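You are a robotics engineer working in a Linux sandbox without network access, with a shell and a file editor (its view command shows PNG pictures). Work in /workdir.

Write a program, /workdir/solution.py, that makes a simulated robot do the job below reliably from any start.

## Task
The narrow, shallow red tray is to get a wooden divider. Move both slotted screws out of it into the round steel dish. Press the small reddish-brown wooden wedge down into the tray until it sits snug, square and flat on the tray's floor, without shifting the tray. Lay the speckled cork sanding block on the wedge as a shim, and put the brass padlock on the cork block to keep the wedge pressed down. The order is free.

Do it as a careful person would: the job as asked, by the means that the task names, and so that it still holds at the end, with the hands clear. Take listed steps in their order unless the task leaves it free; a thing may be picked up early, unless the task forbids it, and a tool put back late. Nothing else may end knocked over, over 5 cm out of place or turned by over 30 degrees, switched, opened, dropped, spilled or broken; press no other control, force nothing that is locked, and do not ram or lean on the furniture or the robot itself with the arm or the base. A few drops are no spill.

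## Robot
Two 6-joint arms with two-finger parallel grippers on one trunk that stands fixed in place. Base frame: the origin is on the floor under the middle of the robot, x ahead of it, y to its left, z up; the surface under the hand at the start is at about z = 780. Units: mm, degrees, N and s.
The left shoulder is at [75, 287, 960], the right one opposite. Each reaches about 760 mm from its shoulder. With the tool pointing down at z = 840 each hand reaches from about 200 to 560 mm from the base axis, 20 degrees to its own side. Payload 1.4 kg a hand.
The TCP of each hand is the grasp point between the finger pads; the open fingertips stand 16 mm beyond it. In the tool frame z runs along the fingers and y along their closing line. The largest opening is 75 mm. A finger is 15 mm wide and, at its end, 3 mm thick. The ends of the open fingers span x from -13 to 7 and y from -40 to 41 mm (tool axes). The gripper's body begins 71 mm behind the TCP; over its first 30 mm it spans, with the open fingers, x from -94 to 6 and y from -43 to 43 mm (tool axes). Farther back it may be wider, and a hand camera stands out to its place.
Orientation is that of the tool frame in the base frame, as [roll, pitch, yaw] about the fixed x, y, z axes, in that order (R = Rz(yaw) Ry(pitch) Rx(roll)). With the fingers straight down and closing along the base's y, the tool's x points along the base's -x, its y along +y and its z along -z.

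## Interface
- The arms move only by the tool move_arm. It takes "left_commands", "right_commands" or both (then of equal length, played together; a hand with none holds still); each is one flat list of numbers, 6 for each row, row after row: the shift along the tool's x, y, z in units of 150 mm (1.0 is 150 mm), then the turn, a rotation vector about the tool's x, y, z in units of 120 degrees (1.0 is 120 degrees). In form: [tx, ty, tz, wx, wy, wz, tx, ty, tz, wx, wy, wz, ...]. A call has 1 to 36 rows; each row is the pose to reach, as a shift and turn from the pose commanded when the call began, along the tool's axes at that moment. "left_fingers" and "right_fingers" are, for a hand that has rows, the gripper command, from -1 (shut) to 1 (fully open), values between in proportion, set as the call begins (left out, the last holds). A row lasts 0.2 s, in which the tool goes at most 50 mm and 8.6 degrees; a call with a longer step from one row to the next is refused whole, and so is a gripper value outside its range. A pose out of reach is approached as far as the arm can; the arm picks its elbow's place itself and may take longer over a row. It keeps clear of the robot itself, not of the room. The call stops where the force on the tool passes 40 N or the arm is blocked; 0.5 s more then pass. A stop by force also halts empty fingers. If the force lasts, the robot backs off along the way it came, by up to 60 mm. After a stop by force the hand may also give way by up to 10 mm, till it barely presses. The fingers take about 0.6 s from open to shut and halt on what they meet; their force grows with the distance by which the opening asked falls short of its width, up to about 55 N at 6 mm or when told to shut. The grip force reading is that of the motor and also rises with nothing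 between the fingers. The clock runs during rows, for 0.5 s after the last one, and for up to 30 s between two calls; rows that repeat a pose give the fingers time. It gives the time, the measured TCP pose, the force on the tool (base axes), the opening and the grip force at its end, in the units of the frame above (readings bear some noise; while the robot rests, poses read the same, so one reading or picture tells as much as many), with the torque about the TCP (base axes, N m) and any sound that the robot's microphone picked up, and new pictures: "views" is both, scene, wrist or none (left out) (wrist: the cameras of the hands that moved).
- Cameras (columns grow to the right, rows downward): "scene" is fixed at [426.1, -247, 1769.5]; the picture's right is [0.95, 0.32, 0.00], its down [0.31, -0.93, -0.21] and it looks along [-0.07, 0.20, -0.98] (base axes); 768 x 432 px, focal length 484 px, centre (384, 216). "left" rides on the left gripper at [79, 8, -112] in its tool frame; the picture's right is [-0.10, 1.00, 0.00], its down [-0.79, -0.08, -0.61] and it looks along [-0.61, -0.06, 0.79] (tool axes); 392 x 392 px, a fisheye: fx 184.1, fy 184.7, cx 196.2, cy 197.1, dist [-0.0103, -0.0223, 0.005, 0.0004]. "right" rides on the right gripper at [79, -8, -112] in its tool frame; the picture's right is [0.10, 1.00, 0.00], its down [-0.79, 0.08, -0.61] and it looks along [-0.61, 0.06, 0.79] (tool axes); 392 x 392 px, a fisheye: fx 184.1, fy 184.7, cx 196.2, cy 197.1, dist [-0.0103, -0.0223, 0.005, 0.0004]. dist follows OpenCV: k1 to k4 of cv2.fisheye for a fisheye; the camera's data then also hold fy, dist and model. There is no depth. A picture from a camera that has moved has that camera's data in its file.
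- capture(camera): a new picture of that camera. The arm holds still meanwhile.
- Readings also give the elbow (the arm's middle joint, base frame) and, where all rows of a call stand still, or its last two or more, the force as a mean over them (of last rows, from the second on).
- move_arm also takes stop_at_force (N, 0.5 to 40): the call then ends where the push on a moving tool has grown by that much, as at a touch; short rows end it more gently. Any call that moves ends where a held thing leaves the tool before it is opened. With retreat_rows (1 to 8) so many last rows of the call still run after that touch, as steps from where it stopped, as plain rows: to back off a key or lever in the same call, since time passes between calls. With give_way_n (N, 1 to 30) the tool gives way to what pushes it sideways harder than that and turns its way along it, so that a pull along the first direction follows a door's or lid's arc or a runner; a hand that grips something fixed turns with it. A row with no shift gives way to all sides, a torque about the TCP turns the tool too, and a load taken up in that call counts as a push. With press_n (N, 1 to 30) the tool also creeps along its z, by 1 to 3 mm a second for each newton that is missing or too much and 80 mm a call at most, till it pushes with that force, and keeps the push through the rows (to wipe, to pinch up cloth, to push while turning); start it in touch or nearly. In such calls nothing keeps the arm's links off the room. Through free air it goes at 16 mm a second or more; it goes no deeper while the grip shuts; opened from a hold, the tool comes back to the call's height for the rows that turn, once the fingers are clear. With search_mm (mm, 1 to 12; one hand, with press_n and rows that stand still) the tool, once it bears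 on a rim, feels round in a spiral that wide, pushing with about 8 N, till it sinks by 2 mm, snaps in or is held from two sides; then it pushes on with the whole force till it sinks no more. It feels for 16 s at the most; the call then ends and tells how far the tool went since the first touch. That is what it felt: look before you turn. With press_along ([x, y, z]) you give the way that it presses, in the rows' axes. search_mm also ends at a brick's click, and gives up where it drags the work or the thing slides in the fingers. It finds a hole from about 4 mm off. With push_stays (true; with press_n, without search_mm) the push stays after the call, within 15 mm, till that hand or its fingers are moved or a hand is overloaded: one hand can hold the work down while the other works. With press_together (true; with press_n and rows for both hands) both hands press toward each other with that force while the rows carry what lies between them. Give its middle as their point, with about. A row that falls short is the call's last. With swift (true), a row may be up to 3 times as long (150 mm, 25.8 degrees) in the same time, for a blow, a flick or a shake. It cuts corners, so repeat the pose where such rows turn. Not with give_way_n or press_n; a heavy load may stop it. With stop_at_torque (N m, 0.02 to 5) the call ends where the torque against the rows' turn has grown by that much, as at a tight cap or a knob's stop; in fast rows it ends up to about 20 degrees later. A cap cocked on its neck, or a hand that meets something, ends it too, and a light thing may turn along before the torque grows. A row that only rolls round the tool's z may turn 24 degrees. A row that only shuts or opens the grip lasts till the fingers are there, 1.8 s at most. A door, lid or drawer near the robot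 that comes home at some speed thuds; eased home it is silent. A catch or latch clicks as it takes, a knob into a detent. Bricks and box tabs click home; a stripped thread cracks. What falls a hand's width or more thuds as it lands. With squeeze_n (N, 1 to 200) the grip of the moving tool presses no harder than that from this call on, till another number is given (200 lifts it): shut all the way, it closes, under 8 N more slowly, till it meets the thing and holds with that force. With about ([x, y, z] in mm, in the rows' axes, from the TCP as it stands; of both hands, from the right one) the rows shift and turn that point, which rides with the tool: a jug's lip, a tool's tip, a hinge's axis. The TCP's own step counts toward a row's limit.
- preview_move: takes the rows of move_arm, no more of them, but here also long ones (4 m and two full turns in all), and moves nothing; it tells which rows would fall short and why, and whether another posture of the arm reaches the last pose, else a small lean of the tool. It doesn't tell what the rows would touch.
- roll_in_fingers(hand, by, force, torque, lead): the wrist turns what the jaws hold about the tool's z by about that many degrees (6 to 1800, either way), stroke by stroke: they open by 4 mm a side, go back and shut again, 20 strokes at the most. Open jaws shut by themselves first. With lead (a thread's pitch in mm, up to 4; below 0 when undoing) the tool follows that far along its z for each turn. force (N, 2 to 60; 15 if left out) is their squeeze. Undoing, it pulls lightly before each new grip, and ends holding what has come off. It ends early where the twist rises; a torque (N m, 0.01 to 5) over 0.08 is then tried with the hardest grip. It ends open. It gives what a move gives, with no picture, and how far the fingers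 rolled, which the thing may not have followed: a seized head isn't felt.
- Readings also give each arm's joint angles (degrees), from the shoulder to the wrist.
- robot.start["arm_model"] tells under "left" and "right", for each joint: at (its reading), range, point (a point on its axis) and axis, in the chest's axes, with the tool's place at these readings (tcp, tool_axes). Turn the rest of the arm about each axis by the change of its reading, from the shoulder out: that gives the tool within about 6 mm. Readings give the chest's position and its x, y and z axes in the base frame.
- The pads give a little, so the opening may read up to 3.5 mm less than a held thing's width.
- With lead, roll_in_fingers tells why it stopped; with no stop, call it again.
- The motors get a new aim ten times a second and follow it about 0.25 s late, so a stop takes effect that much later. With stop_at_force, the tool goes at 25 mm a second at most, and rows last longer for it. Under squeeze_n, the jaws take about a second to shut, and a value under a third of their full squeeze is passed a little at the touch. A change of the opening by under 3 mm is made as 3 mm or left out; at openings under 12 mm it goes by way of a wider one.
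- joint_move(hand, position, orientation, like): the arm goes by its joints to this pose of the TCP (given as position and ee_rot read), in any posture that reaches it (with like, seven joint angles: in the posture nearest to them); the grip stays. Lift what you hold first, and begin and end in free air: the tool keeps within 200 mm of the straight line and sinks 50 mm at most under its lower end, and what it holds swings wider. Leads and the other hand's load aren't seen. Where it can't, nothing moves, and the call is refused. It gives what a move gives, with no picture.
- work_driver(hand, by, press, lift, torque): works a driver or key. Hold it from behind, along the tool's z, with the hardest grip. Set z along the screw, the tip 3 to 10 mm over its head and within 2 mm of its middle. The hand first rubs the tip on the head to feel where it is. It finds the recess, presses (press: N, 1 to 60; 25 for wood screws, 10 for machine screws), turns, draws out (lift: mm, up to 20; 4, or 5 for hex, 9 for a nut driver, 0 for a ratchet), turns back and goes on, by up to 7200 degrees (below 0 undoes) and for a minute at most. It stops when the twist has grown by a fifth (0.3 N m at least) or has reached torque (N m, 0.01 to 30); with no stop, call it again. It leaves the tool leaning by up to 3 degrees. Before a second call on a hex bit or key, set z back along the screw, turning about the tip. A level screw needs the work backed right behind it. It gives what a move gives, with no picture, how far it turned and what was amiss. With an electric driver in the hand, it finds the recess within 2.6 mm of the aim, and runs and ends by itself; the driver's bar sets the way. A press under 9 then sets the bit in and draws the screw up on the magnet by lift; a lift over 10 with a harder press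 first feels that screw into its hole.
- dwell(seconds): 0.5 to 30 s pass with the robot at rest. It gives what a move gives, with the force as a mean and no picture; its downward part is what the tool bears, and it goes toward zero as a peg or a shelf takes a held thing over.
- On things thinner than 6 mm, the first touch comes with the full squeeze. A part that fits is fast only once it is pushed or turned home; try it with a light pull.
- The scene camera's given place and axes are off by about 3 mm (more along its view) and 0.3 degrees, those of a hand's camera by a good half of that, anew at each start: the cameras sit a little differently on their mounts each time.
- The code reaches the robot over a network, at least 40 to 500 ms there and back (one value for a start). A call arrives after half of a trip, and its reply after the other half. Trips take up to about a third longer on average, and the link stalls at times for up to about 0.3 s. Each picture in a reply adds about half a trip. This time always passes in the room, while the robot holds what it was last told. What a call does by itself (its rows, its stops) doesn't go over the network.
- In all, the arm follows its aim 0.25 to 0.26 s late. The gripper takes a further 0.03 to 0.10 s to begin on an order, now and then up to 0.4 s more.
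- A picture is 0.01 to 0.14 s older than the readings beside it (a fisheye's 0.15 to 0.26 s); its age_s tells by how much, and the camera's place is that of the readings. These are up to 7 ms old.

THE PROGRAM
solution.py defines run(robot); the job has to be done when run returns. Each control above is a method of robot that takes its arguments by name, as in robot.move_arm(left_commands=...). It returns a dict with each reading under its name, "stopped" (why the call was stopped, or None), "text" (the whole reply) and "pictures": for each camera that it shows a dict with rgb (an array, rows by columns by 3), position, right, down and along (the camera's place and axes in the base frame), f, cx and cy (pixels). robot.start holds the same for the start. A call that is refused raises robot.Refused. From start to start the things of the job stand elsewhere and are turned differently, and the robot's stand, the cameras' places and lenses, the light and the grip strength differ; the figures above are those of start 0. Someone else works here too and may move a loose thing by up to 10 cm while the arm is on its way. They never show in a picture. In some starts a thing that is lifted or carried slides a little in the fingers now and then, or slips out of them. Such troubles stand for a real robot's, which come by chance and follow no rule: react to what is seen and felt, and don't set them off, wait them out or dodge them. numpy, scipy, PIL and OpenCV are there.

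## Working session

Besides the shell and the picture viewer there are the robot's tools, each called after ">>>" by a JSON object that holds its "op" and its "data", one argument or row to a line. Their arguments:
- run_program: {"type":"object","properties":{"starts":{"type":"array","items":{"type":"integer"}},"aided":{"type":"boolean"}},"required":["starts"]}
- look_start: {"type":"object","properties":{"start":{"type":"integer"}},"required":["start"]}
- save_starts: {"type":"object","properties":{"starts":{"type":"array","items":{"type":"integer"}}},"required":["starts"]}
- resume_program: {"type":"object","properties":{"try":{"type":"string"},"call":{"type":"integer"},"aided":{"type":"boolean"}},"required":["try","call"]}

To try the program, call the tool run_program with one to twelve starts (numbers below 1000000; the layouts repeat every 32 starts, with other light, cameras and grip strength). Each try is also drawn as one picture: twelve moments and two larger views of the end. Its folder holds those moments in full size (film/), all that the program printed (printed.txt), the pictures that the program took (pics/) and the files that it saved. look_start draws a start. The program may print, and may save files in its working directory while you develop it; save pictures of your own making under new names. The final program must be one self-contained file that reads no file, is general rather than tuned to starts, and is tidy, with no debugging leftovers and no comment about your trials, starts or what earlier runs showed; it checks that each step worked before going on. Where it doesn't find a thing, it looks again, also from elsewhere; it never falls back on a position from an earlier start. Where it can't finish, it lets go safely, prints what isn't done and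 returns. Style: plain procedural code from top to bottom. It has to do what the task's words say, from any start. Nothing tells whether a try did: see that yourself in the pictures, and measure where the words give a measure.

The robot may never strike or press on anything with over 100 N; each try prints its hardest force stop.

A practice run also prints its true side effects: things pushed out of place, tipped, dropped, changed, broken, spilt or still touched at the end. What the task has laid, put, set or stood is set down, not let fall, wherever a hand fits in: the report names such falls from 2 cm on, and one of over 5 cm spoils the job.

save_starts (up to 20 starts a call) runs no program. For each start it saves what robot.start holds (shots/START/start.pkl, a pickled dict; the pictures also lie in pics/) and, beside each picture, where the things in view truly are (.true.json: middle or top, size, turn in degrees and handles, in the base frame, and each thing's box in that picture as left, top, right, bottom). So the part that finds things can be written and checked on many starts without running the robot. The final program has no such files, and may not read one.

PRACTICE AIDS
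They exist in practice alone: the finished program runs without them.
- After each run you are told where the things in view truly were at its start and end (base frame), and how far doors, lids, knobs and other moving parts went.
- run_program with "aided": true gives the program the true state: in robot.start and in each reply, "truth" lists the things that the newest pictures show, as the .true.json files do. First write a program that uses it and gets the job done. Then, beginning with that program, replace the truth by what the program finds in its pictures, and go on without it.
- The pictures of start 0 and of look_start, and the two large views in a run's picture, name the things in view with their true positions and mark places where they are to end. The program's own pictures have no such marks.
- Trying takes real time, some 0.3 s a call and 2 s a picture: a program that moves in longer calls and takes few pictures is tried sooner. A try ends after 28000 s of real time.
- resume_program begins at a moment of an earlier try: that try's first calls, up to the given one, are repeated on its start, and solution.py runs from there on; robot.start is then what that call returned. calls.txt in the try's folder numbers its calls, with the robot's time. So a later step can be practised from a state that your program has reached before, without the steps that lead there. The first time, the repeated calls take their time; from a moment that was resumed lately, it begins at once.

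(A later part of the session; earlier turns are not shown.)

```bash
cd /workdir; cat src/f_plan.py src/g_move.py
```

```text
# ---------------------------------------------------------------- choosing arms and grips

# Ways to grip: the point between the pads and the hand's heading in the thing's frame, the width there, and a cost.
GRIPS = {"wedge": [((1, 2.5), 75, 45.5, 0), ((2, 1.5), 3, 37, 4)],
         "cork": [((0, 0), 0, 62, 0), ((-18, 0), 0, 62, 5), ((18, 0), 0, 62, 5)],
         "padlock": [((0, 2), 90, 40, 0)]}
TIP_HEIGHT = {"screw": 3.5, "wedge": 9, "cork": 10, "padlock": 4.5}
SQUEEZE = {"screw": 12, "wedge": 30, "cork": 25, "padlock": 35}
LEANS = (-20, -10, 0, 10, 18, 24, 30, 35, 39, 43)
HEADINGS = range(-180, 180, 15)


def box_points(xs, ys, zs):
    return np.stack(np.meshgrid(xs, ys, zs), -1).reshape(-1, 3).astype(float)


HAND_BODY = np.vstack([box_points([70, 88, 106], [-28, -14, 0, 14, 28], [-138, -121, -104]),
                       box_points([-94, -44, 6], [-43, 0, 43], [-101, -71])])


def finger_points(gap):
    """Points on both fingers. They touch a little beyond where they are seen to end."""
    corners = np.vstack([finger_corners(gap, side) for side in (1, -1)]) + [1.2, 0, 1.3]
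    return np.concatenate([corners, (corners + np.roll(corners, 1, 1))[:, ::2] / 2], 1).reshape(-1, 3)


def tips_at(point, heading, lean, depth=0.0):
    """The tool pose that has the fingertips as low as the point, and the pads' lowest depth mm around it."""
    axes = tool_pose(np.zeros(3), heading, lean)[:3, :3]
    pinch, lowest = axes @ [max(0, 6 - 0.8 * depth), 0, 17 - 0.55 * depth], (finger_points(0) @ axes[2]).min()
    return pose(point - np.array([pinch[0], pinch[1], lowest]), axes=axes)


TIP_POSES = np.array([tips_at(np.zeros(3), heading, lean, 5) for heading in HEADINGS for lean in LEANS[2:]])


def underside(name, frame):
    corners = np.vstack(SHAPES[name].get("rings", SHAPES[name]["corners"]))
    return carry(frame, corners)[:, 2].min()


def grips_on(name, frame):
    """Ways to grip a thing: tool poses, the thing's poses in the tool frame once gripped, widths, openings and costs.
    A hand canted sideways reaches farther, and rolls the thing into line with its pads."""
    lying, frame = frame, frame if name == "screw" else pose(frame[:3, 3], yaw_of(frame))
    floor, depth = underside(name, frame), SHAPES[name]["height"] - TIP_HEIGHT[name]
    tips, cants = floor + TIP_HEIGHT[name], (0,)
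    if name != "screw":
        cants = (0, -10, 10, -15, 15) if name == "cork" else (0, -9, 9)
        ways = [(carry(frame, [*point, 0]), yaw_of(frame) + heading + back, width, cost)
                for point, heading, width, cost in GRIPS[name] for back in (0, 180)]
    elif abs(frame[2, 2]) > 0.7:
        ways = [(frame[:3, 3], heading, 10, 0) for heading in HEADINGS]
    else:
        axis, tips, depth = np.degrees(np.arctan2(frame[1, 2], frame[0, 2])), floor + 1.2, 4
        ways = [(carry(frame, [0, 0, 6]), axis + slant + back, 10, abs(slant) / 12)
                for slant in (-40, -20, 0, 20, 40) for back in (0, 180)]
        ways += [(carry(frame, [0, aside, 0]), axis + back, 14, 5 + abs(aside) / 2) for aside in (-3, 0, 3) for back in (-90, 90)]
    grips = []
    for (point, heading, width, cost), lean, cant in itertools.product(ways, LEANS, cants):
        upright = tips_at([*point[:2], tips], heading, lean, depth)
        pinch = pose([*point[:2], tips + depth / 2], heading)
        tool = lying @ np.linalg.inv(frame) @ pinch @ pose(axes=turn([cant, 0, 0])) @ np.linalg.inv(pinch) @ upright
        cost += abs(cant) * (0.6 if name == "cork" else 1.5)
        for opening, tight in ((min(75, width + 18), 0), (width + 9, 2.5)):
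            grips.append((tool, np.linalg.inv(upright) @ frame, width, opening, cost + tight))
    return [np.array(column) for column in zip(*grips)]


def strain(arm, frames):
    """What it costs an arm to hold its tool at these poses. Stretched out it moves coarsely."""
    frames, error = np.array(frames), arm["error"]
    frames[:, :3, 3] += 15 * UP - error[9:12] - error[15:18] - frames[:, :3, :3] @ error[6:9]
    joints = joints_for(arm, frames) - error[:6]
    spare = spare_of(joints)
    lean = np.degrees(np.arccos(np.clip(-frames[:, 2, 2], -1, 1)))
    cost = (lean / 25) ** 2 + (np.maximum(55 - joints[:, 2], 0) / 14) ** 2 + (joints[:, 5] / 95) ** 4
    cost += (np.maximum(joints[:, 3] - 75, 0) / 10) ** 2 + 6 * ramp(spare, 10, 0) ** 2
    return np.where(spare > 0, cost, np.inf)


def obstacles(world, ignore=()):
    listed = list(world["things"].items()) + [("screw", frame) for frame in world["other screws"]]
    return [(name, frame) for name, frame in listed if not any(frame is world["things"].get(n) for n in ignore)]


def room_around(world, frames, points, ignore):
    """For each tool pose, the least distance from these points of the hand to a thing."""
    spots = points @ frames[:, :3, :3].transpose(0, 2, 1) + frames[:, None, :3, 3]
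    least = np.full(spots.shape[:2], np.inf)
    for name, frame in obstacles(world, ignore):
        local = carry(np.linalg.inv(frame), spots)
        near = (abs(local) < abs(SHAPES[name]["corners"]).max(0) + 50).all(-1)
        for normals, offsets in SHAPES[name]["solids"]:
            least[near] = np.minimum(least[near], (local[near] @ normals.T - offsets).max(1))
    return least.min(1), spots[..., 2].min(1) - BENCH


def effort(world, arm, frames, gaps, ignore):
    """The strain of these tool poses, and more where the hand, at any of these openings, comes close to something."""
    frames = np.asarray(frames)
    cost = strain(arm, frames)
    able = np.isfinite(cost)
    if able.any():
        fingers = room_around(world, frames[able], np.vstack([finger_points(gap) for gap in gaps]), ignore)[0]
        body = np.minimum(*room_around(world, frames[able], HAND_BODY, ()))
        cost[able] += np.where((fingers > 0) & (body > 5), 3 * ramp(fingers, 7, 0) ** 2 + 4 * ramp(body, 25, 5) ** 2, np.inf)
    return cost


def wedge_middle(world):
    return carry(world["things"]["wedge"], [0.5, 0.8, 0])


def places_for(world, name):
    """The poses in which a thing may end, with their costs. The wedge spans the tray as a divider."""
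    things, height = world["things"], SHAPES[name]["height"]
    tray = things["tray"]
    if name == "wedge":
        return [(pose([*tray[:2, 3], TRAY_FLOOR + height / 2], yaw_of(tray) + yaw), 0) for yaw in (-90, 90)]
    middle = pose([*wedge_middle(world)[:2], RESTS_AT[name] + height / 2], yaw_of(tray))
    balance = pose([0, -7 if name == "padlock" else 0, 0])
    return [(middle @ pose(yaw=yaw) @ balance, 0.6 * (yaw % 90 != 0)) for yaw in HEADINGS]


def tips_over(point):
    """Tool poses of all headings and leans with the fingertips at this point."""
    return TIP_POSES + pose(point) - np.eye(4)


def endings(world, name, in_hand, spot):
    """The tool poses that leave a held thing in its place, or on the given spot of the bench, with their costs."""
    if name == "screw" and spot is not None:
        return tips_over(spot[:3, 3] + UP), np.zeros(len(TIP_POSES))
    if name == "screw":
        offsets = np.vstack([circle(7, 4), circle(27, 8)])
        points = level(world["things"]["dish"][:2, 3] + offsets, DISH_FLOOR + 16)
        taken = [any(apart(pose(point), other) < 9 for other in world["in dish"]) for point in points]
        costs = np.linalg.norm(offsets, axis=1) / 7 - 1 + 3 * np.array(taken)
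        return np.vstack([tips_over(point) for point in points]), np.repeat(costs, len(TIP_POSES))
    frames, costs = zip(*(places_for(world, name) if spot is None else [(spot, 0)]))
    return np.array(frames) @ np.linalg.inv(in_hand), np.array(costs, float)


def ending_costs(world, arm, name, in_hand, width, spot):
    frames, costs = endings(world, name, in_hand, spot)
    return costs + effort(world, arm, frames, [width + 4], (name, GOES_TO[name]) if spot is None else (name,))


def best_plan(world, name, frame, spot=None):
    """The cheapest way to take a thing from this pose to its place, or to the spot."""
    tools, in_hands, widths, openings, costs = grips_on(name, frame)
    best = {"cost": np.inf}
    for arm in world["arms"].values():
        taking = costs.astype(float)
        for width, opening in set(zip(widths, openings)):
            alike = (widths == width) & (openings == opening)
            taking[alike] += effort(world, arm, tools[alike], np.linspace(width - 2, opening, 3), (name,))
        for index in np.argsort(taking)[:1 if name == "screw" else None]:
            if taking[index] >= best["cost"]:
                break
            cost = taking[index] + ending_costs(world, arm, name, in_hands[index], widths[index], spot).min()
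            if cost < best["cost"]:
                best = {"cost": cost, "name": name, "arm": arm, "grip": np.linalg.inv(frame) @ tools[index],
                        "in_hand": in_hands[index], "width": widths[index], "opening": openings[index], "spot": spot}
    return best


def free_spots(world, name):
    """Spots of bare bench with room for the thing and the fingers, the most central first."""
    grid = bench_grid(10)
    bare = sample(world["overview"]["like"]["bench"], project(world["overview"], grid)) > 0.5
    bare = cv2.medianBlur(bare.astype(np.uint8), 3)
    for other, frame in obstacles(world, (name,)):
        corners = (carry(frame, SHAPES[other]["corners"])[:, :2] - grid[0, 0, :2]) / 10
        cv2.fillConvexPoly(bare, cv2.convexHull(corners.round().astype(np.int32)), 0)
    room = 10 * cv2.distanceTransform(np.pad(bare, 1), cv2.DIST_L2, 5)[1:-1, 1:-1]
    spots = grid[room > np.linalg.norm(SHAPES[name]["outline"], axis=1).max() + 20]
    chosen = []
    for spot in sorted(spots, key=lambda spot: np.hypot(spot[0] - 350, 0.7 * spot[1])):
        if len(chosen) < 4 and all(np.linalg.norm(spot - other) > 70 for other in chosen):
            chosen.append(spot)
    return chosen


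def plan_transfer(world, name, aside):
    """Chooses arm and grip for a thing. If it is to go aside, or no single grip will do, it is put on a free spot."""
    frame = world["things"][name]
    best = {"cost": np.inf} if aside else best_plan(world, name, frame)
    for point in free_spots(world, name) if best["cost"] > 11 else []:
        for yaw in range(0, 1 if name == "screw" else YAW_RANGE[name], 30):
            spot = pose(point + UP * SHAPES[name]["height"] / 2, yaw)
            plan = best_plan(world, name, frame, spot)
            if plan["cost"] + 4 < best["cost"]:
                plan["cost"] += 4 + best_plan(world, name, spot)["cost"]
                best = plan if plan["cost"] < best["cost"] else best
    trace(world, "plan", name=name, plan=best)
    return best if np.isfinite(best["cost"]) else None


# ---------------------------------------------------------------- moving and looking

def run_path(world, arm, frames, **options):
    """Takes the tool through these poses and looks. The view tells under "stopped" what cut the move short."""
    reply = follow(world["robot"], arm, [reading_for(arm, frame) for frame in frames], views="wrist", **options)
    return {**look(world, arm, reply["pictures"].get(arm["hand"])), "stopped": reply["stopped"]}


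def line(start, end, step):
    change = change_between(start, end)
    count = int(max(np.linalg.norm(change[:3]) / step, np.linalg.norm(change[3:]) / 4)) + 2
    return [nudged(start, change * share) for share in np.linspace(0, 1, count + 1)[1:]]


def glide(world, arm, goal, **options):
    return run_path(world, arm, line(true_tool(arm), goal, 7), **options)


def lift_needed(world, arm, frame, clear):
    """By how much this tool pose is too low for the hand and its load to pass clear over everything."""
    points = np.vstack([HAND_BODY, finger_points(arm["gap"])])
    if arm["held"]:
        corners = SHAPES[arm["held"]]["corners"]
        corners = np.vstack([corners, SHAPES[arm["held"]].get("shackle", corners)])
        between = (corners[:, None] * 3 + corners[None]).reshape(-1, 3) / 4
        points = np.vstack([points, carry(arm["in_hand"], between)])
    points = carry(frame, points)
    need = BENCH + 35 - points[:, 2].min()
    for name, other in obstacles(world):
        local = carry(np.linalg.inv(other), points)
        top = carry(other, SHAPES[name]["corners"])[:, 2].max()
        for normals, offsets in SHAPES[name]["solids"]:
            over = (local @ normals[:-2].T - offsets[:-2]).max(1) < 30
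            need = max(need, np.max(top + clear - points[over, 2], initial=need))
    return max(need, 0.0)


def travel(world, arm, goal, **options):
    """Goes straight across to the goal, or swings there by the joints if the straight way is out of reach.
    An empty hand passes high over the things, a load is carried low."""
    start, last = true_tool(arm), joints_for(arm, reading_for(arm, goal))[0]
    count = int(max(apart(start, goal) / 20, abs(last - arm["joints"]).max() / 5)) + 2
    swung = np.array([true_tool(arm, joints) for joints in np.linspace(arm["joints"], last, count)])
    frames = swung.copy()
    frames[:, :3, 3] = np.linspace(start[:3, 3], goal[:3, 3], count)
    spare = spare_of(joints_for(arm, [reading_for(arm, frame) for frame in frames]))
    if spare.min() < min(spare[0], spare[-1], 20) - 2:
        frames[:, :2, 3] = swung[:, :2, 3]
    lifts = np.array([lift_needed(world, arm, frame, 15 if arm["held"] else 35) for frame in frames])
    lifts = (lifts - 8 * np.maximum(abs(np.arange(count) - np.arange(count)[:, None]) - 1, 0)).max(1)
    frames = [lifted(frame, lift) for frame, lift in zip(frames, lifts)]
    return run_path(world, arm, line(start, frames[0], 12) + frames[1:] + line(frames[-1], goal, 12), **options)


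def set_fingers(world, arm, gap, **options):
    return send(world["robot"], arm, [], fingers=gap, **options)


def park(world, hands=("left", "right")):
    """Takes these arms out of the way and out of the scene camera's view."""
    for hand in hands:
        arm = world["arms"][hand]
        aside = tool_pose([260, 440 if hand == "left" else -440, 990], 0, 10)
        if apart(true_tool(arm), aside) > 40:
            if true_tool(arm)[2, 3] < BENCH + 110:
                glide(world, arm, lifted(true_tool(arm), BENCH + 120 - true_tool(arm)[2, 3]))
            travel(world, arm, aside)


def take_turn(world, arm):
    park(world, [hand for hand in world["arms"] if hand != arm["hand"]])


def viewpoint(world, point, height, arms=None):
    """An arm, and a tool pose this high from which its camera has a steep view of the point."""
    best = (np.inf, None, None)
    for arm in arms or world["arms"].values():
        way = point[:2] - arm["base"][:2]
        heading = np.degrees(np.arctan2(way[1], way[0]))
        for back in range(0, 200, 25):
            frames = [tool_pose([*(point[:2] - back * unit(way)), height], heading, lean) for lean in (0, 10, 20, 30)]
            costs = strain(arm, frames) + (back / 50) ** 2 + 2 * (apart(true_tool(arm), frames[0]) > 200)
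            if costs.min() < best[0]:
                best = (costs.min(), arm, frames[costs.argmin()])
    return best[1:]


def inspect(world, point, height=BENCH + 90):
    """Looks at a point from close by, with the open hand that gets there best."""
    arm, frame = viewpoint(world, point, height)
    if arm is None:
        return look_from_above(world)
    take_turn(world, arm)
    return travel(world, arm, frame, fingers=75)
```

```bash
cd /workdir; cat src/h_find.py src/i_hand.py
```

```text
# ---------------------------------------------------------------- finding things

LEANING = np.array([5, 5, 5, 8, 8, 5.0])


def floors_for(world, name):
    """The heights on which a thing may rest, each with the thing that it then rests on."""
    things = world["things"]
    below = RESTS_ON.get(name)
    if below not in things:
        return [(BENCH, None)]
    return [(BENCH, None), (TRAY_FLOOR if below == "tray" else things[below][2, 3] + SHAPES[below]["height"] / 2, below)]


def is_over(name, frame, other, place):
    """Whether some part of a thing's outline is over another thing."""
    corners = carry(frame, level(SHAPES[name]["outline"], 0))
    points = np.vstack([corners, (corners + np.roll(corners, 1, 0)) / 2, frame[:3, 3]])
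    return any(is_within(pose(point), place, other, 2) for point in points)


def leaning_poses(view, name, frame, others):
    """Poses near this one in which a thing that has fallen may lean on another, each with its likeness."""
    found = []
    for tilt in ((0, 0, 0), (9, 0, 0), (-9, 0, 0), (0, 9, 0), (0, -9, 0)):
        start = pose(on_plane(view, project(view, frame[:3, 3]), frame[2, 3] + 4), axes=frame[:3, :3] @ turn(tilt))
        found.append(refine(view, name, start, others, LEANING, (7, 5, 5) + FINE))
    return [(score, leaning) for score, leaning in found
            if 4 < tilt_of(leaning) < 30 and underside(name, leaning) > underside(name, frame) - 3]


def spot_thing(world, view, name, near=None, radius=0.0):
    """Searches a view for a thing, and puts it on the map if it is there."""
    things = world["things"]
    others = {other: things[other] for other in THINGS if other in things and other != name}
    under = list(others) if name in RESTS_ON else []
    best = (0.55, None, None)
    for floor, below in floors_for(world, name):
        area = (near, radius) if below is None else (others[below][:3, 3], 70)
        trials = [(score, frame) for score, frame in search(view, name, others, *area, floor)
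                  if view["arm"] or not any(name == other and apart(frame, place) < 20 for other, place in world["mistakes"])]
        for rank, (score, frame) in enumerate(sorted(trials, key=lambda trial: -trial[0])):
            on = {other for other in under if is_within(frame, others[other], other, 8)}
            if score > best[0] and (below in on if below else not on):
                best = (score, frame, ROUGH if not below else [12, 12, 1.5, 2, 2, 10])
            if view["arm"] and rank < 3 and any(is_over(name, frame, other, others[other]) for other in under):
                for score, leaning in leaning_poses(view, name, frame, others):
                    best = (score - 0.06, leaning, LEANING) if score - 0.06 > best[0] else best
    trace(world, "spot", name=name, score=best[0], frame=best[1], view=view)
    if best[1] is not None:
        enter(world, name, *best[1:])
        look_again(world, view)
    return best[1] is not None


def is_covered(world, name):
    """The things that the map has on top of this one."""
    things = world["things"]
    return [other for other in ("padlock", "cork", "wedge") if other in things and name in things
            and underside(other, things[other]) > things[name][2, 3] - 4 and other != name
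            and things[other][2, 3] > things[name][2, 3] and is_over(other, things[other], name, things[name])]


def survey(world):
    """Looks over the whole bench with the arms out of the way, for whatever isn't where the map has it."""
    park(world)
    view = world["overview"] = look_from_above(world)
    for name in THINGS:
        if name not in view["seen"] and not is_covered(world, name):
            spot_thing(world, view, name)
    return view


def sight(world, view, name):
    """Whether the view shows the thing, where the map has it or moved from there, maybe with what it lies on."""
    things = world["things"]
    if name == "screw":
        return sight_screw(world, view)
    if name not in view["seen"]:
        below = RESTS_ON.get(name)
        if below in things and name in is_covered(world, below):
            sight(world, view, below)
        spot_thing(world, view, name, things[name][:3, 3], 150)
    return name in view["seen"]


def find(world, name, trail=()):
    """Finds a thing that isn't where the map has it: along its trail, then in the overview, then all over the bench."""
    world["things"].pop(name, None)
    sweep = [np.array([x, y, BENCH]) for x in (380, 560) for y in (0, -180, 180, -360, 360)]
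    for point in [*trail, None, *sweep]:
        if point is None:
            survey(world)
        else:
            spot_thing(world, inspect(world, point, BENCH + 135), name, point, 200)
        if name in world["things"]:
            return
    raise RuntimeError(f"the {name} can't be found")


def view_of(world, name, height):
    """A close view that shows the thing."""
    for _ in range(3):
        if name not in world["things"]:
            find(world, name)
        point = world["things"][name][:3, 3]
        view = inspect(world, point, height)
        if sight(world, view, name) and apart(world["things"][name], pose(point)) < 30:
            return view
        if name not in view["seen"]:
            world["mistakes"].append((name, world["things"].pop(name)))
    raise RuntimeError(f"the {name} can't be seen from close by")


def screws_in(world, view, near, least):
    """The screws that a view shows in the tray or on the bench around a point, the best match first."""
    things, found = {name: frame for name, frame in world["things"].items() if name in THINGS}, []

    def can_be(spot, below):
        if below:
            return is_within(pose(spot), things[below], below, -4)
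        return not (any(is_within(pose(spot), things[other], other, 2) for other in things)
                    or hidden(spot + level(circle(2, 4), 0), view["pose"][:3, 3], None, things).any())

    for floor, below in floors_for(world, "screw"):
        spots = [spot for spot in blobs(view, "screw", floor + 5, near, 130, 80) if can_be(spot, below)]
        trials = [search_screw(view, spot, floor, 7) for spot in spots[:8]]
        found += [(score, frame) for score, frame in trials if can_be(frame[:3, 3], below)]
    chosen = []
    for score, frame in sorted(found, key=lambda trial: -trial[0]):
        if score > least and all(apart(frame, other) > 12 for other in chosen):
            chosen.append(frame)
    trace(world, "screws", found=found, view=view)
    return chosen


def sight_screw(world, view):
    score, frame = match_screw(view, world["things"]["screw"], 8)
    trace(world, "screw", score=score, frame=frame)
    if score > 0.7:
        world["things"]["screw"] = frame
    return score > 0.4


def find_screws(world):
    """The screws that are still to be moved: where one may have been left, or in the tray, or anywhere around it.
    Once two are in the dish, a look into the tray only confirms that it is empty."""
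    def in_and_by_tray(height, least):
        return screws_in(world, view_of(world, "tray", height), world["things"]["tray"][:3, 3], least)

    if len(world["in dish"]) >= 2:
        return [screw for screw in in_and_by_tray(BENCH + 90, 0.82) if is_within(screw, world["things"]["tray"], "tray")]
    around = level(world["things"]["tray"][:2, 3] + circle(120, 6), BENCH)
    for points, height, least in ((world["trail"], 90, 0.82), (world["trail"], 65, 0.72), (around, 90, 0.8)):
        for point in [*points, None]:
            screws = (in_and_by_tray(BENCH + height, least) if point is None else
                      screws_in(world, inspect(world, point, BENCH + height), point, least))
            if screws:
                return screws
    return []


# ---------------------------------------------------------------- taking and putting

def is_close(miss, side, limits):
    """Whether a miss is within the limits: level and square to side, along side, in height, and in yaw."""
    side = unit(side[:2])
    return (abs(np.array([miss[:2] @ [-side[1], side[0]], miss[:2] @ side, miss[2], miss[5]])) < limits).all()


def rise(world, arm, height, **options):
    return glide(world, arm, lifted(true_tool(arm), height), **options)


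def holds(world, arm, width, view=None):
    """Whether the jaws still have the thing between them. After a stop they are first given time to shut."""
    if view is not None and view["stopped"]:
        set_fingers(world, arm, 0, hold=6)
    return (2.0 if arm["held"] == "screw" else width - 7) < arm["gap"] < width + 7


def give_up_hold(world, plan):
    arm = plan["arm"]
    arm["held"] = None
    set_fingers(world, arm, plan["opening"])
    rise(world, arm, 50)


def bear_down(world, arm, depth):
    """Lets the tool sink by depth, or else push straight down on what it meets."""
    give, sinks = give_of(arm)
    start = arm["joints"] + arm["lag"]
    reply = send(world["robot"], arm, np.linspace(start, start + give * depth / sinks, 4)[1:], views="wrist")
    return {**look(world, arm, reply["pictures"].get(arm["hand"])), "stopped": reply["stopped"]}


def reach_for(world, plan):
    """Brings the open fingers around a thing in stages, looking at each. Tells what went amiss, if anything."""
    arm, name, things = plan["arm"], plan["name"], world["things"]
    planned, above = things[name], SHAPES[name]["height"] - TIP_HEIGHT[name] + 9
    view = travel(world, arm, lifted(planned @ plan["grip"], 60), fingers=75)
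    for height, limits in ((60, [12, 12, 12, 8]), (above, [3, 2.5, 3.5, 3]), (0, [3, 2.5, 2, 3])):
        pinching = name == "screw" and height == 0
        for attempt in range(8):
            if view["stopped"] or not (pinching or sight(world, view, name)):
                return "lost"
            if apart(things[name], planned) > (25 if height == 60 else 7) or abs(change_between(planned, things[name])[5]) > 15:
                return "moved"
            goal = lifted(things[name] @ plan["grip"], height)
            miss = change_between(goal, true_tool(arm))
            trace(world, "miss", what=f"take {name} {height:.0f}", miss=miss, goal=goal, arm=arm)
            if is_close(miss, goal[:3, 1], np.multiply(limits, 1 + 0.15 * attempt)):
                break
            if attempt == 7:
                return "missed"
            view = glide(world, arm, goal, fingers=plan["opening"])
        planned = things[name]
    for _ in range(2 * pinching):
        if true_tool(arm)[2, 3] > goal[2, 3] + 0.6:
            bear_down(world, arm, true_tool(arm)[2, 3] - goal[2, 3])
            trace(world, "miss", what="sunk", miss=change_between(goal, true_tool(arm)), goal=goal, arm=arm)
    return None


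def take(world, plan):
    """Grips a thing and lifts it. If that fails, the hand ends open and above it."""
    arm, name, width = plan["arm"], plan["name"], plan["width"]
    take_turn(world, arm)
    amiss = reach_for(world, plan)
    if amiss:
        rise(world, arm, max(10, BENCH + 90 - true_tool(arm)[2, 3]))
        return amiss
    set_fingers(world, arm, 0, squeeze_n=SQUEEZE[name])
    plan["origin"] = world["things"].pop(name)
    goal = plan["origin"] @ plan["grip"]
    offset = (goal[:3, 3] - true_tool(arm)[:3, 3]) @ goal[:3, :3] * [1, 0, 1]
    arm.update(held=name, in_hand=pose(offset) @ plan["in_hand"], slack=spread([1.5, 1.5, 1.5, 2, 2, 4]))
    trace(world, "grip", arm=arm)
    if holds(world, arm, width) and holds(world, arm, width, rise(world, arm, 20)):
        return "held"
    give_up_hold(world, plan)
    return "dropped"


def put(world, plan):
    """Carries what the hand holds to its place, or to the plan's spot, sets it down and lets go."""
    arm, name, width, spot = plan["arm"], plan["name"], plan["width"], plan["spot"]
    below = GOES_TO[name] if spot is None else None
    snug = below == "tray"

    def goal_at(height):
        return lifted(endings(world, name, arm["in_hand"], spot)[0][way], height)

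    # The cork would hide the wedge from right above it, so the first look at that is from the side.
    way, sighted = None, False
    for attempt in range(5):
        costs = ending_costs(world, arm, name, arm["in_hand"], width, spot)
        way = way if way is not None and costs[way] < costs.min() + 2 else costs.argmin()
        goal = goal_at(25)
        if sighted and apart(goal, true_tool(arm)) < 12:
            break
        if below and (attempt == 4 or not np.isfinite(costs[way])):
            return "no place"
        if below == "wedge" and not sighted:
            sides = [pose(shift * goal[:3, 1]) @ goal for shift in (-80, 80)]
            goal = sides[np.argmin(strain(arm, sides) + [apart(side, true_tool(arm)) / 60 for side in sides])]
        view = travel(world, arm, goal)
        if not holds(world, arm, width, view):
            return "dropped"
        sighted = below is None or (sighted and below == "wedge") or sight(world, view, below)
        if not sighted:
            sight(world, look_from_above(world), below)

    for height, limits in ((25, [8, 8, 8, 6]), (12, [3, 1.3, 3, 1.5] if snug else [3, 3, 3.5, 4])):
        for attempt in range(9):
            if not holds(world, arm, width, view):
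                return "dropped"
            goal = goal_at(height)
            miss = change_between(goal, true_tool(arm))
            trace(world, "miss", what=f"put {name} {height:.0f}", miss=miss, goal=goal, arm=arm)
            if is_close(miss, world["things"]["tray"][:3, 1], np.multiply(limits, 1 + 0.1 * attempt)):
                break
            view = glide(world, arm, goal)

    view = glide(world, arm, goal_at(1), touching=True)
    for _ in range(0 if name == "screw" else 3):
        miss = change_between(goal_at(0), true_tool(arm))
        trace(world, "miss", what=f"put {name} down", miss=miss, goal=goal_at(0), arm=arm)
        if miss[2] < 1 or view["stopped"]:
            break
        view = bear_down(world, arm, min(miss[2], 4) + 1)
    if not holds(world, arm, width, view):
        return "dropped"

    frame, rest = true_tool(arm) @ arm["in_hand"], goal_at(0) @ arm["in_hand"]
    set_fingers(world, arm, arm["gap"] + (7 if snug else 11))
    arm["held"] = None
    if name != "screw":
        enter(world, name, pose([*frame[:2, 3], rest[2, 3]], yaw_of(frame)), [2, 2, 1, 2, 2, 3])
    elif below:
        world["in dish"].append(frame)
    rise(world, arm, 22)
    view = rise(world, arm, 25, fingers=75)
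    trace(world, "placed", name=name, view=view, arm=arm)
    return "placed" if name == "screw" or sight(world, view, name) else "lost"


def press_wedge(world):
    """Pushes straight down on the wedge with shut fingertips. Tells whether the push was firm."""
    def over_wedge():
        return tips_over(wedge_middle(world) + UP * SHAPES["wedge"]["height"] / 2)

    costs = {hand: effort(world, arm, over_wedge(), [0], ("wedge",)) + (apart(true_tool(arm), over_wedge()[0]) > 150)
             for hand, arm in world["arms"].items()}
    hand = min(costs, key=lambda hand: costs[hand].min())
    arm, way = world["arms"][hand], costs[hand].argmin()
    take_turn(world, arm)
    if not sight(world, travel(world, arm, lifted(over_wedge()[way], 40), fingers=75), "wedge"):
        return False
    glide(world, arm, lifted(over_wedge()[way], 16), fingers=0)
    glide(world, arm, lifted(over_wedge()[way], 5))

    start, (give, _) = arm["joints"] + arm["lag"], give_of(arm)
    for force in (5, 11):
        reply = send(world["robot"], arm, np.linspace(arm["joints"] + arm["lag"], start + force * give, 5)[1:], hold=4)
        trace(world, "press", arm=arm, force=force)
        steady = not reply["stopped"] and apart(true_tool(arm), over_wedge()[way]) < 10
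        if not steady:
            break
    firm = steady and arm["force"][2] > 6
    if firm:
        send(world["robot"], arm, start + np.outer([14, 17, 20, 22, 22, 22, 19, 16, 13, 10, 7, 4, 2, 0], give))
    if not firm or abs(arm["joints"] + arm["lag"] - start).max() > 0.1:
        send(world["robot"], arm, np.linspace(arm["joints"] + arm["lag"], start, 9)[1:])
    trace(world, "press", arm=arm, force=1)
    rise(world, arm, 20)
    view = rise(world, arm, 20, fingers=75)
    trace(world, "press", arm=arm, force=0)
    return sight(world, view, "wedge") and firm
```

```bash
cd /workdir; cat src/j_job.py; cat dev/t_scrtpl.py dev/t_scrfuse.py; cat dev/final.sh dev/build.sh
```

```text
# ---------------------------------------------------------------- the job

STACK = ("wedge", "cork", "padlock")


def is_placed(world, name):
    """Whether the map has the thing flat in its place."""
    things = world["things"]
    if name not in things or RESTS_ON[name] not in things or "wedge" not in things:
        return False
    frame = things[name]
    place = min((place for place, _ in places_for(world, name)), key=lambda place: abs(wrap(yaw_of(place) - yaw_of(frame))))
    miss = change_between(place, frame)
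    trace(world, "check", name=name, miss=miss)
    return apart(place, frame) < 10 and abs(miss[2]) < 3.5 and tilt_of(frame) < 5 and (name != "wedge" or abs(miss[5]) < 5)


def transfer(world, name, aside=False):
    """One attempt to take a thing to its place. Gives points near which it has to be sought if it got lost."""
    plan = plan_transfer(world, name, aside)
    if plan is None and name != "screw":
        view_of(world, name, BENCH + 135)
        plan = plan_transfer(world, name, aside)
    if plan is None:
        raise RuntimeError(f"the {name} can't be gripped where it lies")
    arm, start = plan["arm"], world["things"][name]
    outcome = take(world, plan)
    if outcome == "held":
        outcome = put(world, plan)
        unsure = outcome == "no place"
        if unsure:
            plan["spot"] = plan["origin"]
            outcome = put(world, plan)
        if outcome == "dropped":
            give_up_hold(world, plan)
        if unsure:
            view_of(world, GOES_TO[name], BENCH + 135)
    elif outcome == "lost":
        world["mistakes"].append((name, start))
    trace(world, "outcome", name=name, outcome=outcome)
    if outcome == "placed" and name == "screw" and plan["spot"] is not None:
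        return [plan["spot"][:3, 3]]
    if outcome in ("lost", "dropped"):
        end = true_tool(arm)
        return list(np.linspace(end[:3, 3], start[:3, 3], int(apart(start, end) / 120 + 1.5)))
    return []


def find_containers(world):
    survey(world)
    for name in ("tray", "dish"):
        if name not in world["things"]:
            find(world, name)


def clear_tray(world):
    """Moves screws into the dish until no more are found."""
    for _ in range(10):
        screws = find_screws(world)
        if not screws:
            return
        world["things"]["screw"], world["other screws"] = screws[0], screws[1:]
        world["trail"] = transfer(world, "screw") + world["trail"]
        world["things"].pop("screw", None)
        world["other screws"] = []
    if len(world["in dish"]) < 2:
        raise RuntimeError("a screw can't be got into the dish")


def build_stack(world):
    """Does the lowest step of the stack that isn't done, again and again, and checks it all at the end."""
    checked, presses = False, 0
    for _ in range(24):
        name = next((name for name in STACK if not is_placed(world, name)), None)
        if name != "wedge" and not world["pressed"] and presses < 3 and not is_covered(world, "wedge"):
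            world["pressed"], presses = press_wedge(world), presses + 1
        elif name is None and checked:
            return
        elif name is None:
            sight(world, view_of(world, "cork", BENCH + 140), "padlock")
            checked = True
        elif name not in world["things"]:
            find(world, name)
        else:
            top = (is_covered(world, name) + [name])[0]
            world["pressed"] &= top != "wedge"
            checked = False
            trail = transfer(world, top, aside=top != name)
            if trail:
                find(world, top, trail)


def let_go(world):
    """Lowers what a hand still holds until it rests, opens that hand, and takes both arms away."""
    for arm in world["arms"].values():
        if arm["held"]:
            height = underside(arm["held"], true_tool(arm) @ arm["in_hand"]) - BENCH
            rise(world, arm, -height, touching=True, stop_at_force=15)
            set_fingers(world, arm, arm["gap"] + 11)
            arm["held"] = None
            rise(world, arm, 50)
    park(world)


def report(world):
    steps = {"both screws in the dish": len(world["in dish"]) >= 2,
             "the wedge square and flat in the tray": is_placed(world, "wedge"),
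             "the wedge pressed down": world["pressed"],
             "the cork block on the wedge": is_placed(world, "cork"),
             "the padlock on the cork block": is_placed(world, "padlock")}
    missing = [step for step, done in steps.items() if not done]
    print("Not done: " + "; ".join(missing) + "." if missing else "The job is done.")


def run(robot):
    world = new_world(robot)
    try:
        find_containers(world)
        clear_tray(world)
        build_stack(world)
    except Exception as trouble:
        trace(world, "error")
        print("Stopped:", trouble)
    let_go(world)
    report(world)
from lib import *
C=pickle.load(open('/tmp/scache.pkl','rb'))
def surface(profile):
    P,N=[],[]
    for a,b in zip(profile,profile[1:]):
        al=S.unit(np.subtract(b,a)*1.)
        for r,z in np.linspace(a,b,int(np.linalg.norm(np.subtract(b,a))/.3)+2):
            ring=S.circle(1,int(r*21)+3); P.append(S.level(r*ring,z)); N.append(S.level(-al[1]*ring,al[0]))
    return np.vstack(P),np.vstack(N)
P,N=surface([(0,6.5),(5,6.5),(2,3),(2,-6.5),(0,-6.5)])
def render(view,frame,step,lo,hi,base,blur,sat,face=0,cone=1):
    way=S.unit(frame[:3,3]-view['pose'][:3,3]); n=N@frame[:3,:3].T; f=n@way
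    keep=np.flatnonzero(f<0); pts=S.carry(frame,P[keep]); order=np.argsort(-pts@way)
    sky=base+(1-base)*S.ramp(way[2]-2*f[keep]*n[keep,2],lo,hi)
    sky=np.where(abs(N[keep,2])<.01,1,np.where(N[keep,2]>.99,np.maximum(sky,face),sky*cone))
    cells=((S.project(view,pts)-S.project(view,frame[:3,3]))/step+30).round().astype(int).clip(0,60)
    im=np.zeros((61,61),np.float32); im[cells[order,1],cells[order,0]]=sky[order]
    return np.minimum(cv2.GaussianBlur(im,(0,0),blur/step),sat)
def hyps(spot,floor):
    st=S.screw_at(spot,floor); return [st,st@S.pose(axes=S.turn([180,0,0]))]+[S.screw_at(spot,floor,a) for a in range(0,360,15)]
def maps(c,par,feat=None,reach=8):
    view=c['view']; spot=c['s']['c']; middle=S.project(view,spot); step=.4*view['focal'][0]/c['dist']; sl=int(reach/.4)
    spots=middle+step*S.pixel_grid(30+sl).reshape(61+2*sl,-1,2)
    patch=S.sample(((view['like']['screw'] if feat is None else feat(c))*view['free']).astype(np.float32),spots)
    out=[]
    for H in hyps(spot,c['floor']):
        sc=cv2.matchTemplate(patch,render(view,H,step,*par),cv2.TM_CCOEFF_NORMED); _,s,_,b=cv2.minMaxLoc(sc)
        out.append((s,S.pose(S.on_plane(view,middle+step*(np.array(b)-sl),H[2,3]),axes=H[:3,:3])))
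    return out
def cls(t): return 0 if t<30 else 2 if t>150 else 1
def report(name,res,sub):
    r=np.array([(cls(c['s']['tilt']),cls(S.tilt_of(T)),np.linalg.norm((T[:3,3]-c['s']['c'])[:2]),s) for (s,T),c in zip(res,sub)])
    print(name,*[f"| c{k}: n{(r[:,0]==k).sum()} right {np.mean(r[r[:,0]==k,1]==k):.2f} <2mm {np.mean(r[r[:,0]==k,2]<2):.2f} <3 {np.mean(r[r[:,0]==k,2]<3):.2f} score {np.percentile(r[r[:,0]==k,3],[10,50]).round(2)}" for k in (0,1)],flush=True)
rng=np.random.default_rng(0); idx=rng.permutation(len(C))
sub=[C[i] for i in idx if cls(C[i]['s']['tilt'])==1][:220]+[C[i] for i in idx if cls(C[i]['s']['tilt'])==0][:80]

def ratio(c,gain=1.):
    rgb=cv2.GaussianBlur(c['rgb'],(0,0),.5); med=cv2.medianBlur(rgb.astype(np.uint8),17)+0.
    ch=np.log(rgb+15)-np.log(med+15); light=ch.mean(-1); tint=np.linalg.norm(ch-light[...,None],axis=-1)
    return tint,light
FE={'like':None,
 'tint':lambda c:np.minimum(ratio(c)[0],.6),
 'tint+dark':lambda c:np.minimum(ratio(c)[0]+np.maximum(-ratio(c)[1],0),.6),
 'tint+abs':lambda c:np.minimum(ratio(c)[0]+.5*abs(ratio(c)[1]),.9),
 'sqrt':lambda c:np.sqrt(np.maximum(ratio(c)[0]+.5*abs(ratio(c)[1])-.03,0))}
if __name__=='__main__':
    for fe,par in eval(sys.argv[1]):
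        report(fe+str(par),[max(maps(c,par,FE[fe]),key=lambda t:t[0]) for c in sub],sub)
from t_scrtpl import *
G={}
for c in C:
    if cls(c['s']['tilt'])==1 and c['run'][:3]>='019': G.setdefault((c['run'],c['s']['raw']),[]).append(c)
grid=S.pixel_grid(7,.5)
def vol(c,par,feat=None,reach=9):
    view=c['view']; spot=c['s']['c']; middle=S.project(view,spot); step=.4*view['focal'][0]/c['dist']; sl=int(reach/.4)
    spots=middle+step*S.pixel_grid(30+sl).reshape(61+2*sl,-1,2)
    patch=S.sample(((view['like']['screw'] if feat is None else feat(c))*view['free']).astype(np.float32),spots); out=[]
    for H in hyps(spot,c['floor']):
        sc=cv2.matchTemplate(patch,render(view,H,step,*par),cv2.TM_CCOEFF_NORMED)
        out.append(S.sample(sc,(S.project(view,H[:3,3]+S.level(grid,0))-middle)/step+sl))
    return np.array(out)
def ang(c): return np.degrees(np.arccos(-c['way'][2]))
def head(c): return np.degrees(np.arctan2(c['way'][1],c['way'][0]))
def pick(g,k):
    st=sorted([c for c in g if ang(c)<52],key=ang)
    if not st: return None
    ch=[st[0]]
    while len(ch)<k:
        c=max(st,key=lambda c:min(np.linalg.norm(c['way']-o['way']) for o in ch))
        if min(np.linalg.norm(c['way']-o['way']) for o in ch)<.25: return None
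        ch.append(c)
    return ch
groups=[g for g in G.values() if pick(g,2)]
def run(par,fe='like'):
    R={1:[],2:[],'2+o':[]}
    for g in groups:
        ch=pick(g,2); ob=[c for c in g if ang(c)>=52][:1]; V=[vol(c,par,FE[fe]) for c in ch+ob]
        for key,n in ((1,1),(2,2),('2+o',3)):
            v=np.mean(V[:n],0); h,i=np.unravel_index(v.argmax(),v.shape); R[key].append((h>=2,np.linalg.norm(grid[i]),v.max()))
    print(fe,par,len(groups),*[f"| {k}: right {r[:,0].mean():.2f} err {np.percentile(r[:,1],[50,80,95]).round(1)} sc {np.median(r[:,2]):.2f}" for k,r in ((k,np.array(r)) for k,r in R.items())],flush=True)
if __name__=='__main__':
    for a in eval(sys.argv[1]): run(*a)
#!/bin/bash
cd /workdir; cat src/[a-y]_*.py | grep -v '^\s*trace(' > solution.py; python -m py_compile solution.py && wc -l solution.py; grep -n "trace" solution.py; python -m pyflakes solution.py 2>/dev/null
#!/bin/bash
# usage: build.sh tailfile  -> solution.py = src parts + tail
cd /workdir; cat src/[a-y]_*.py $@ > solution.py; python -m py_compile solution.py && wc -l solution.py
```

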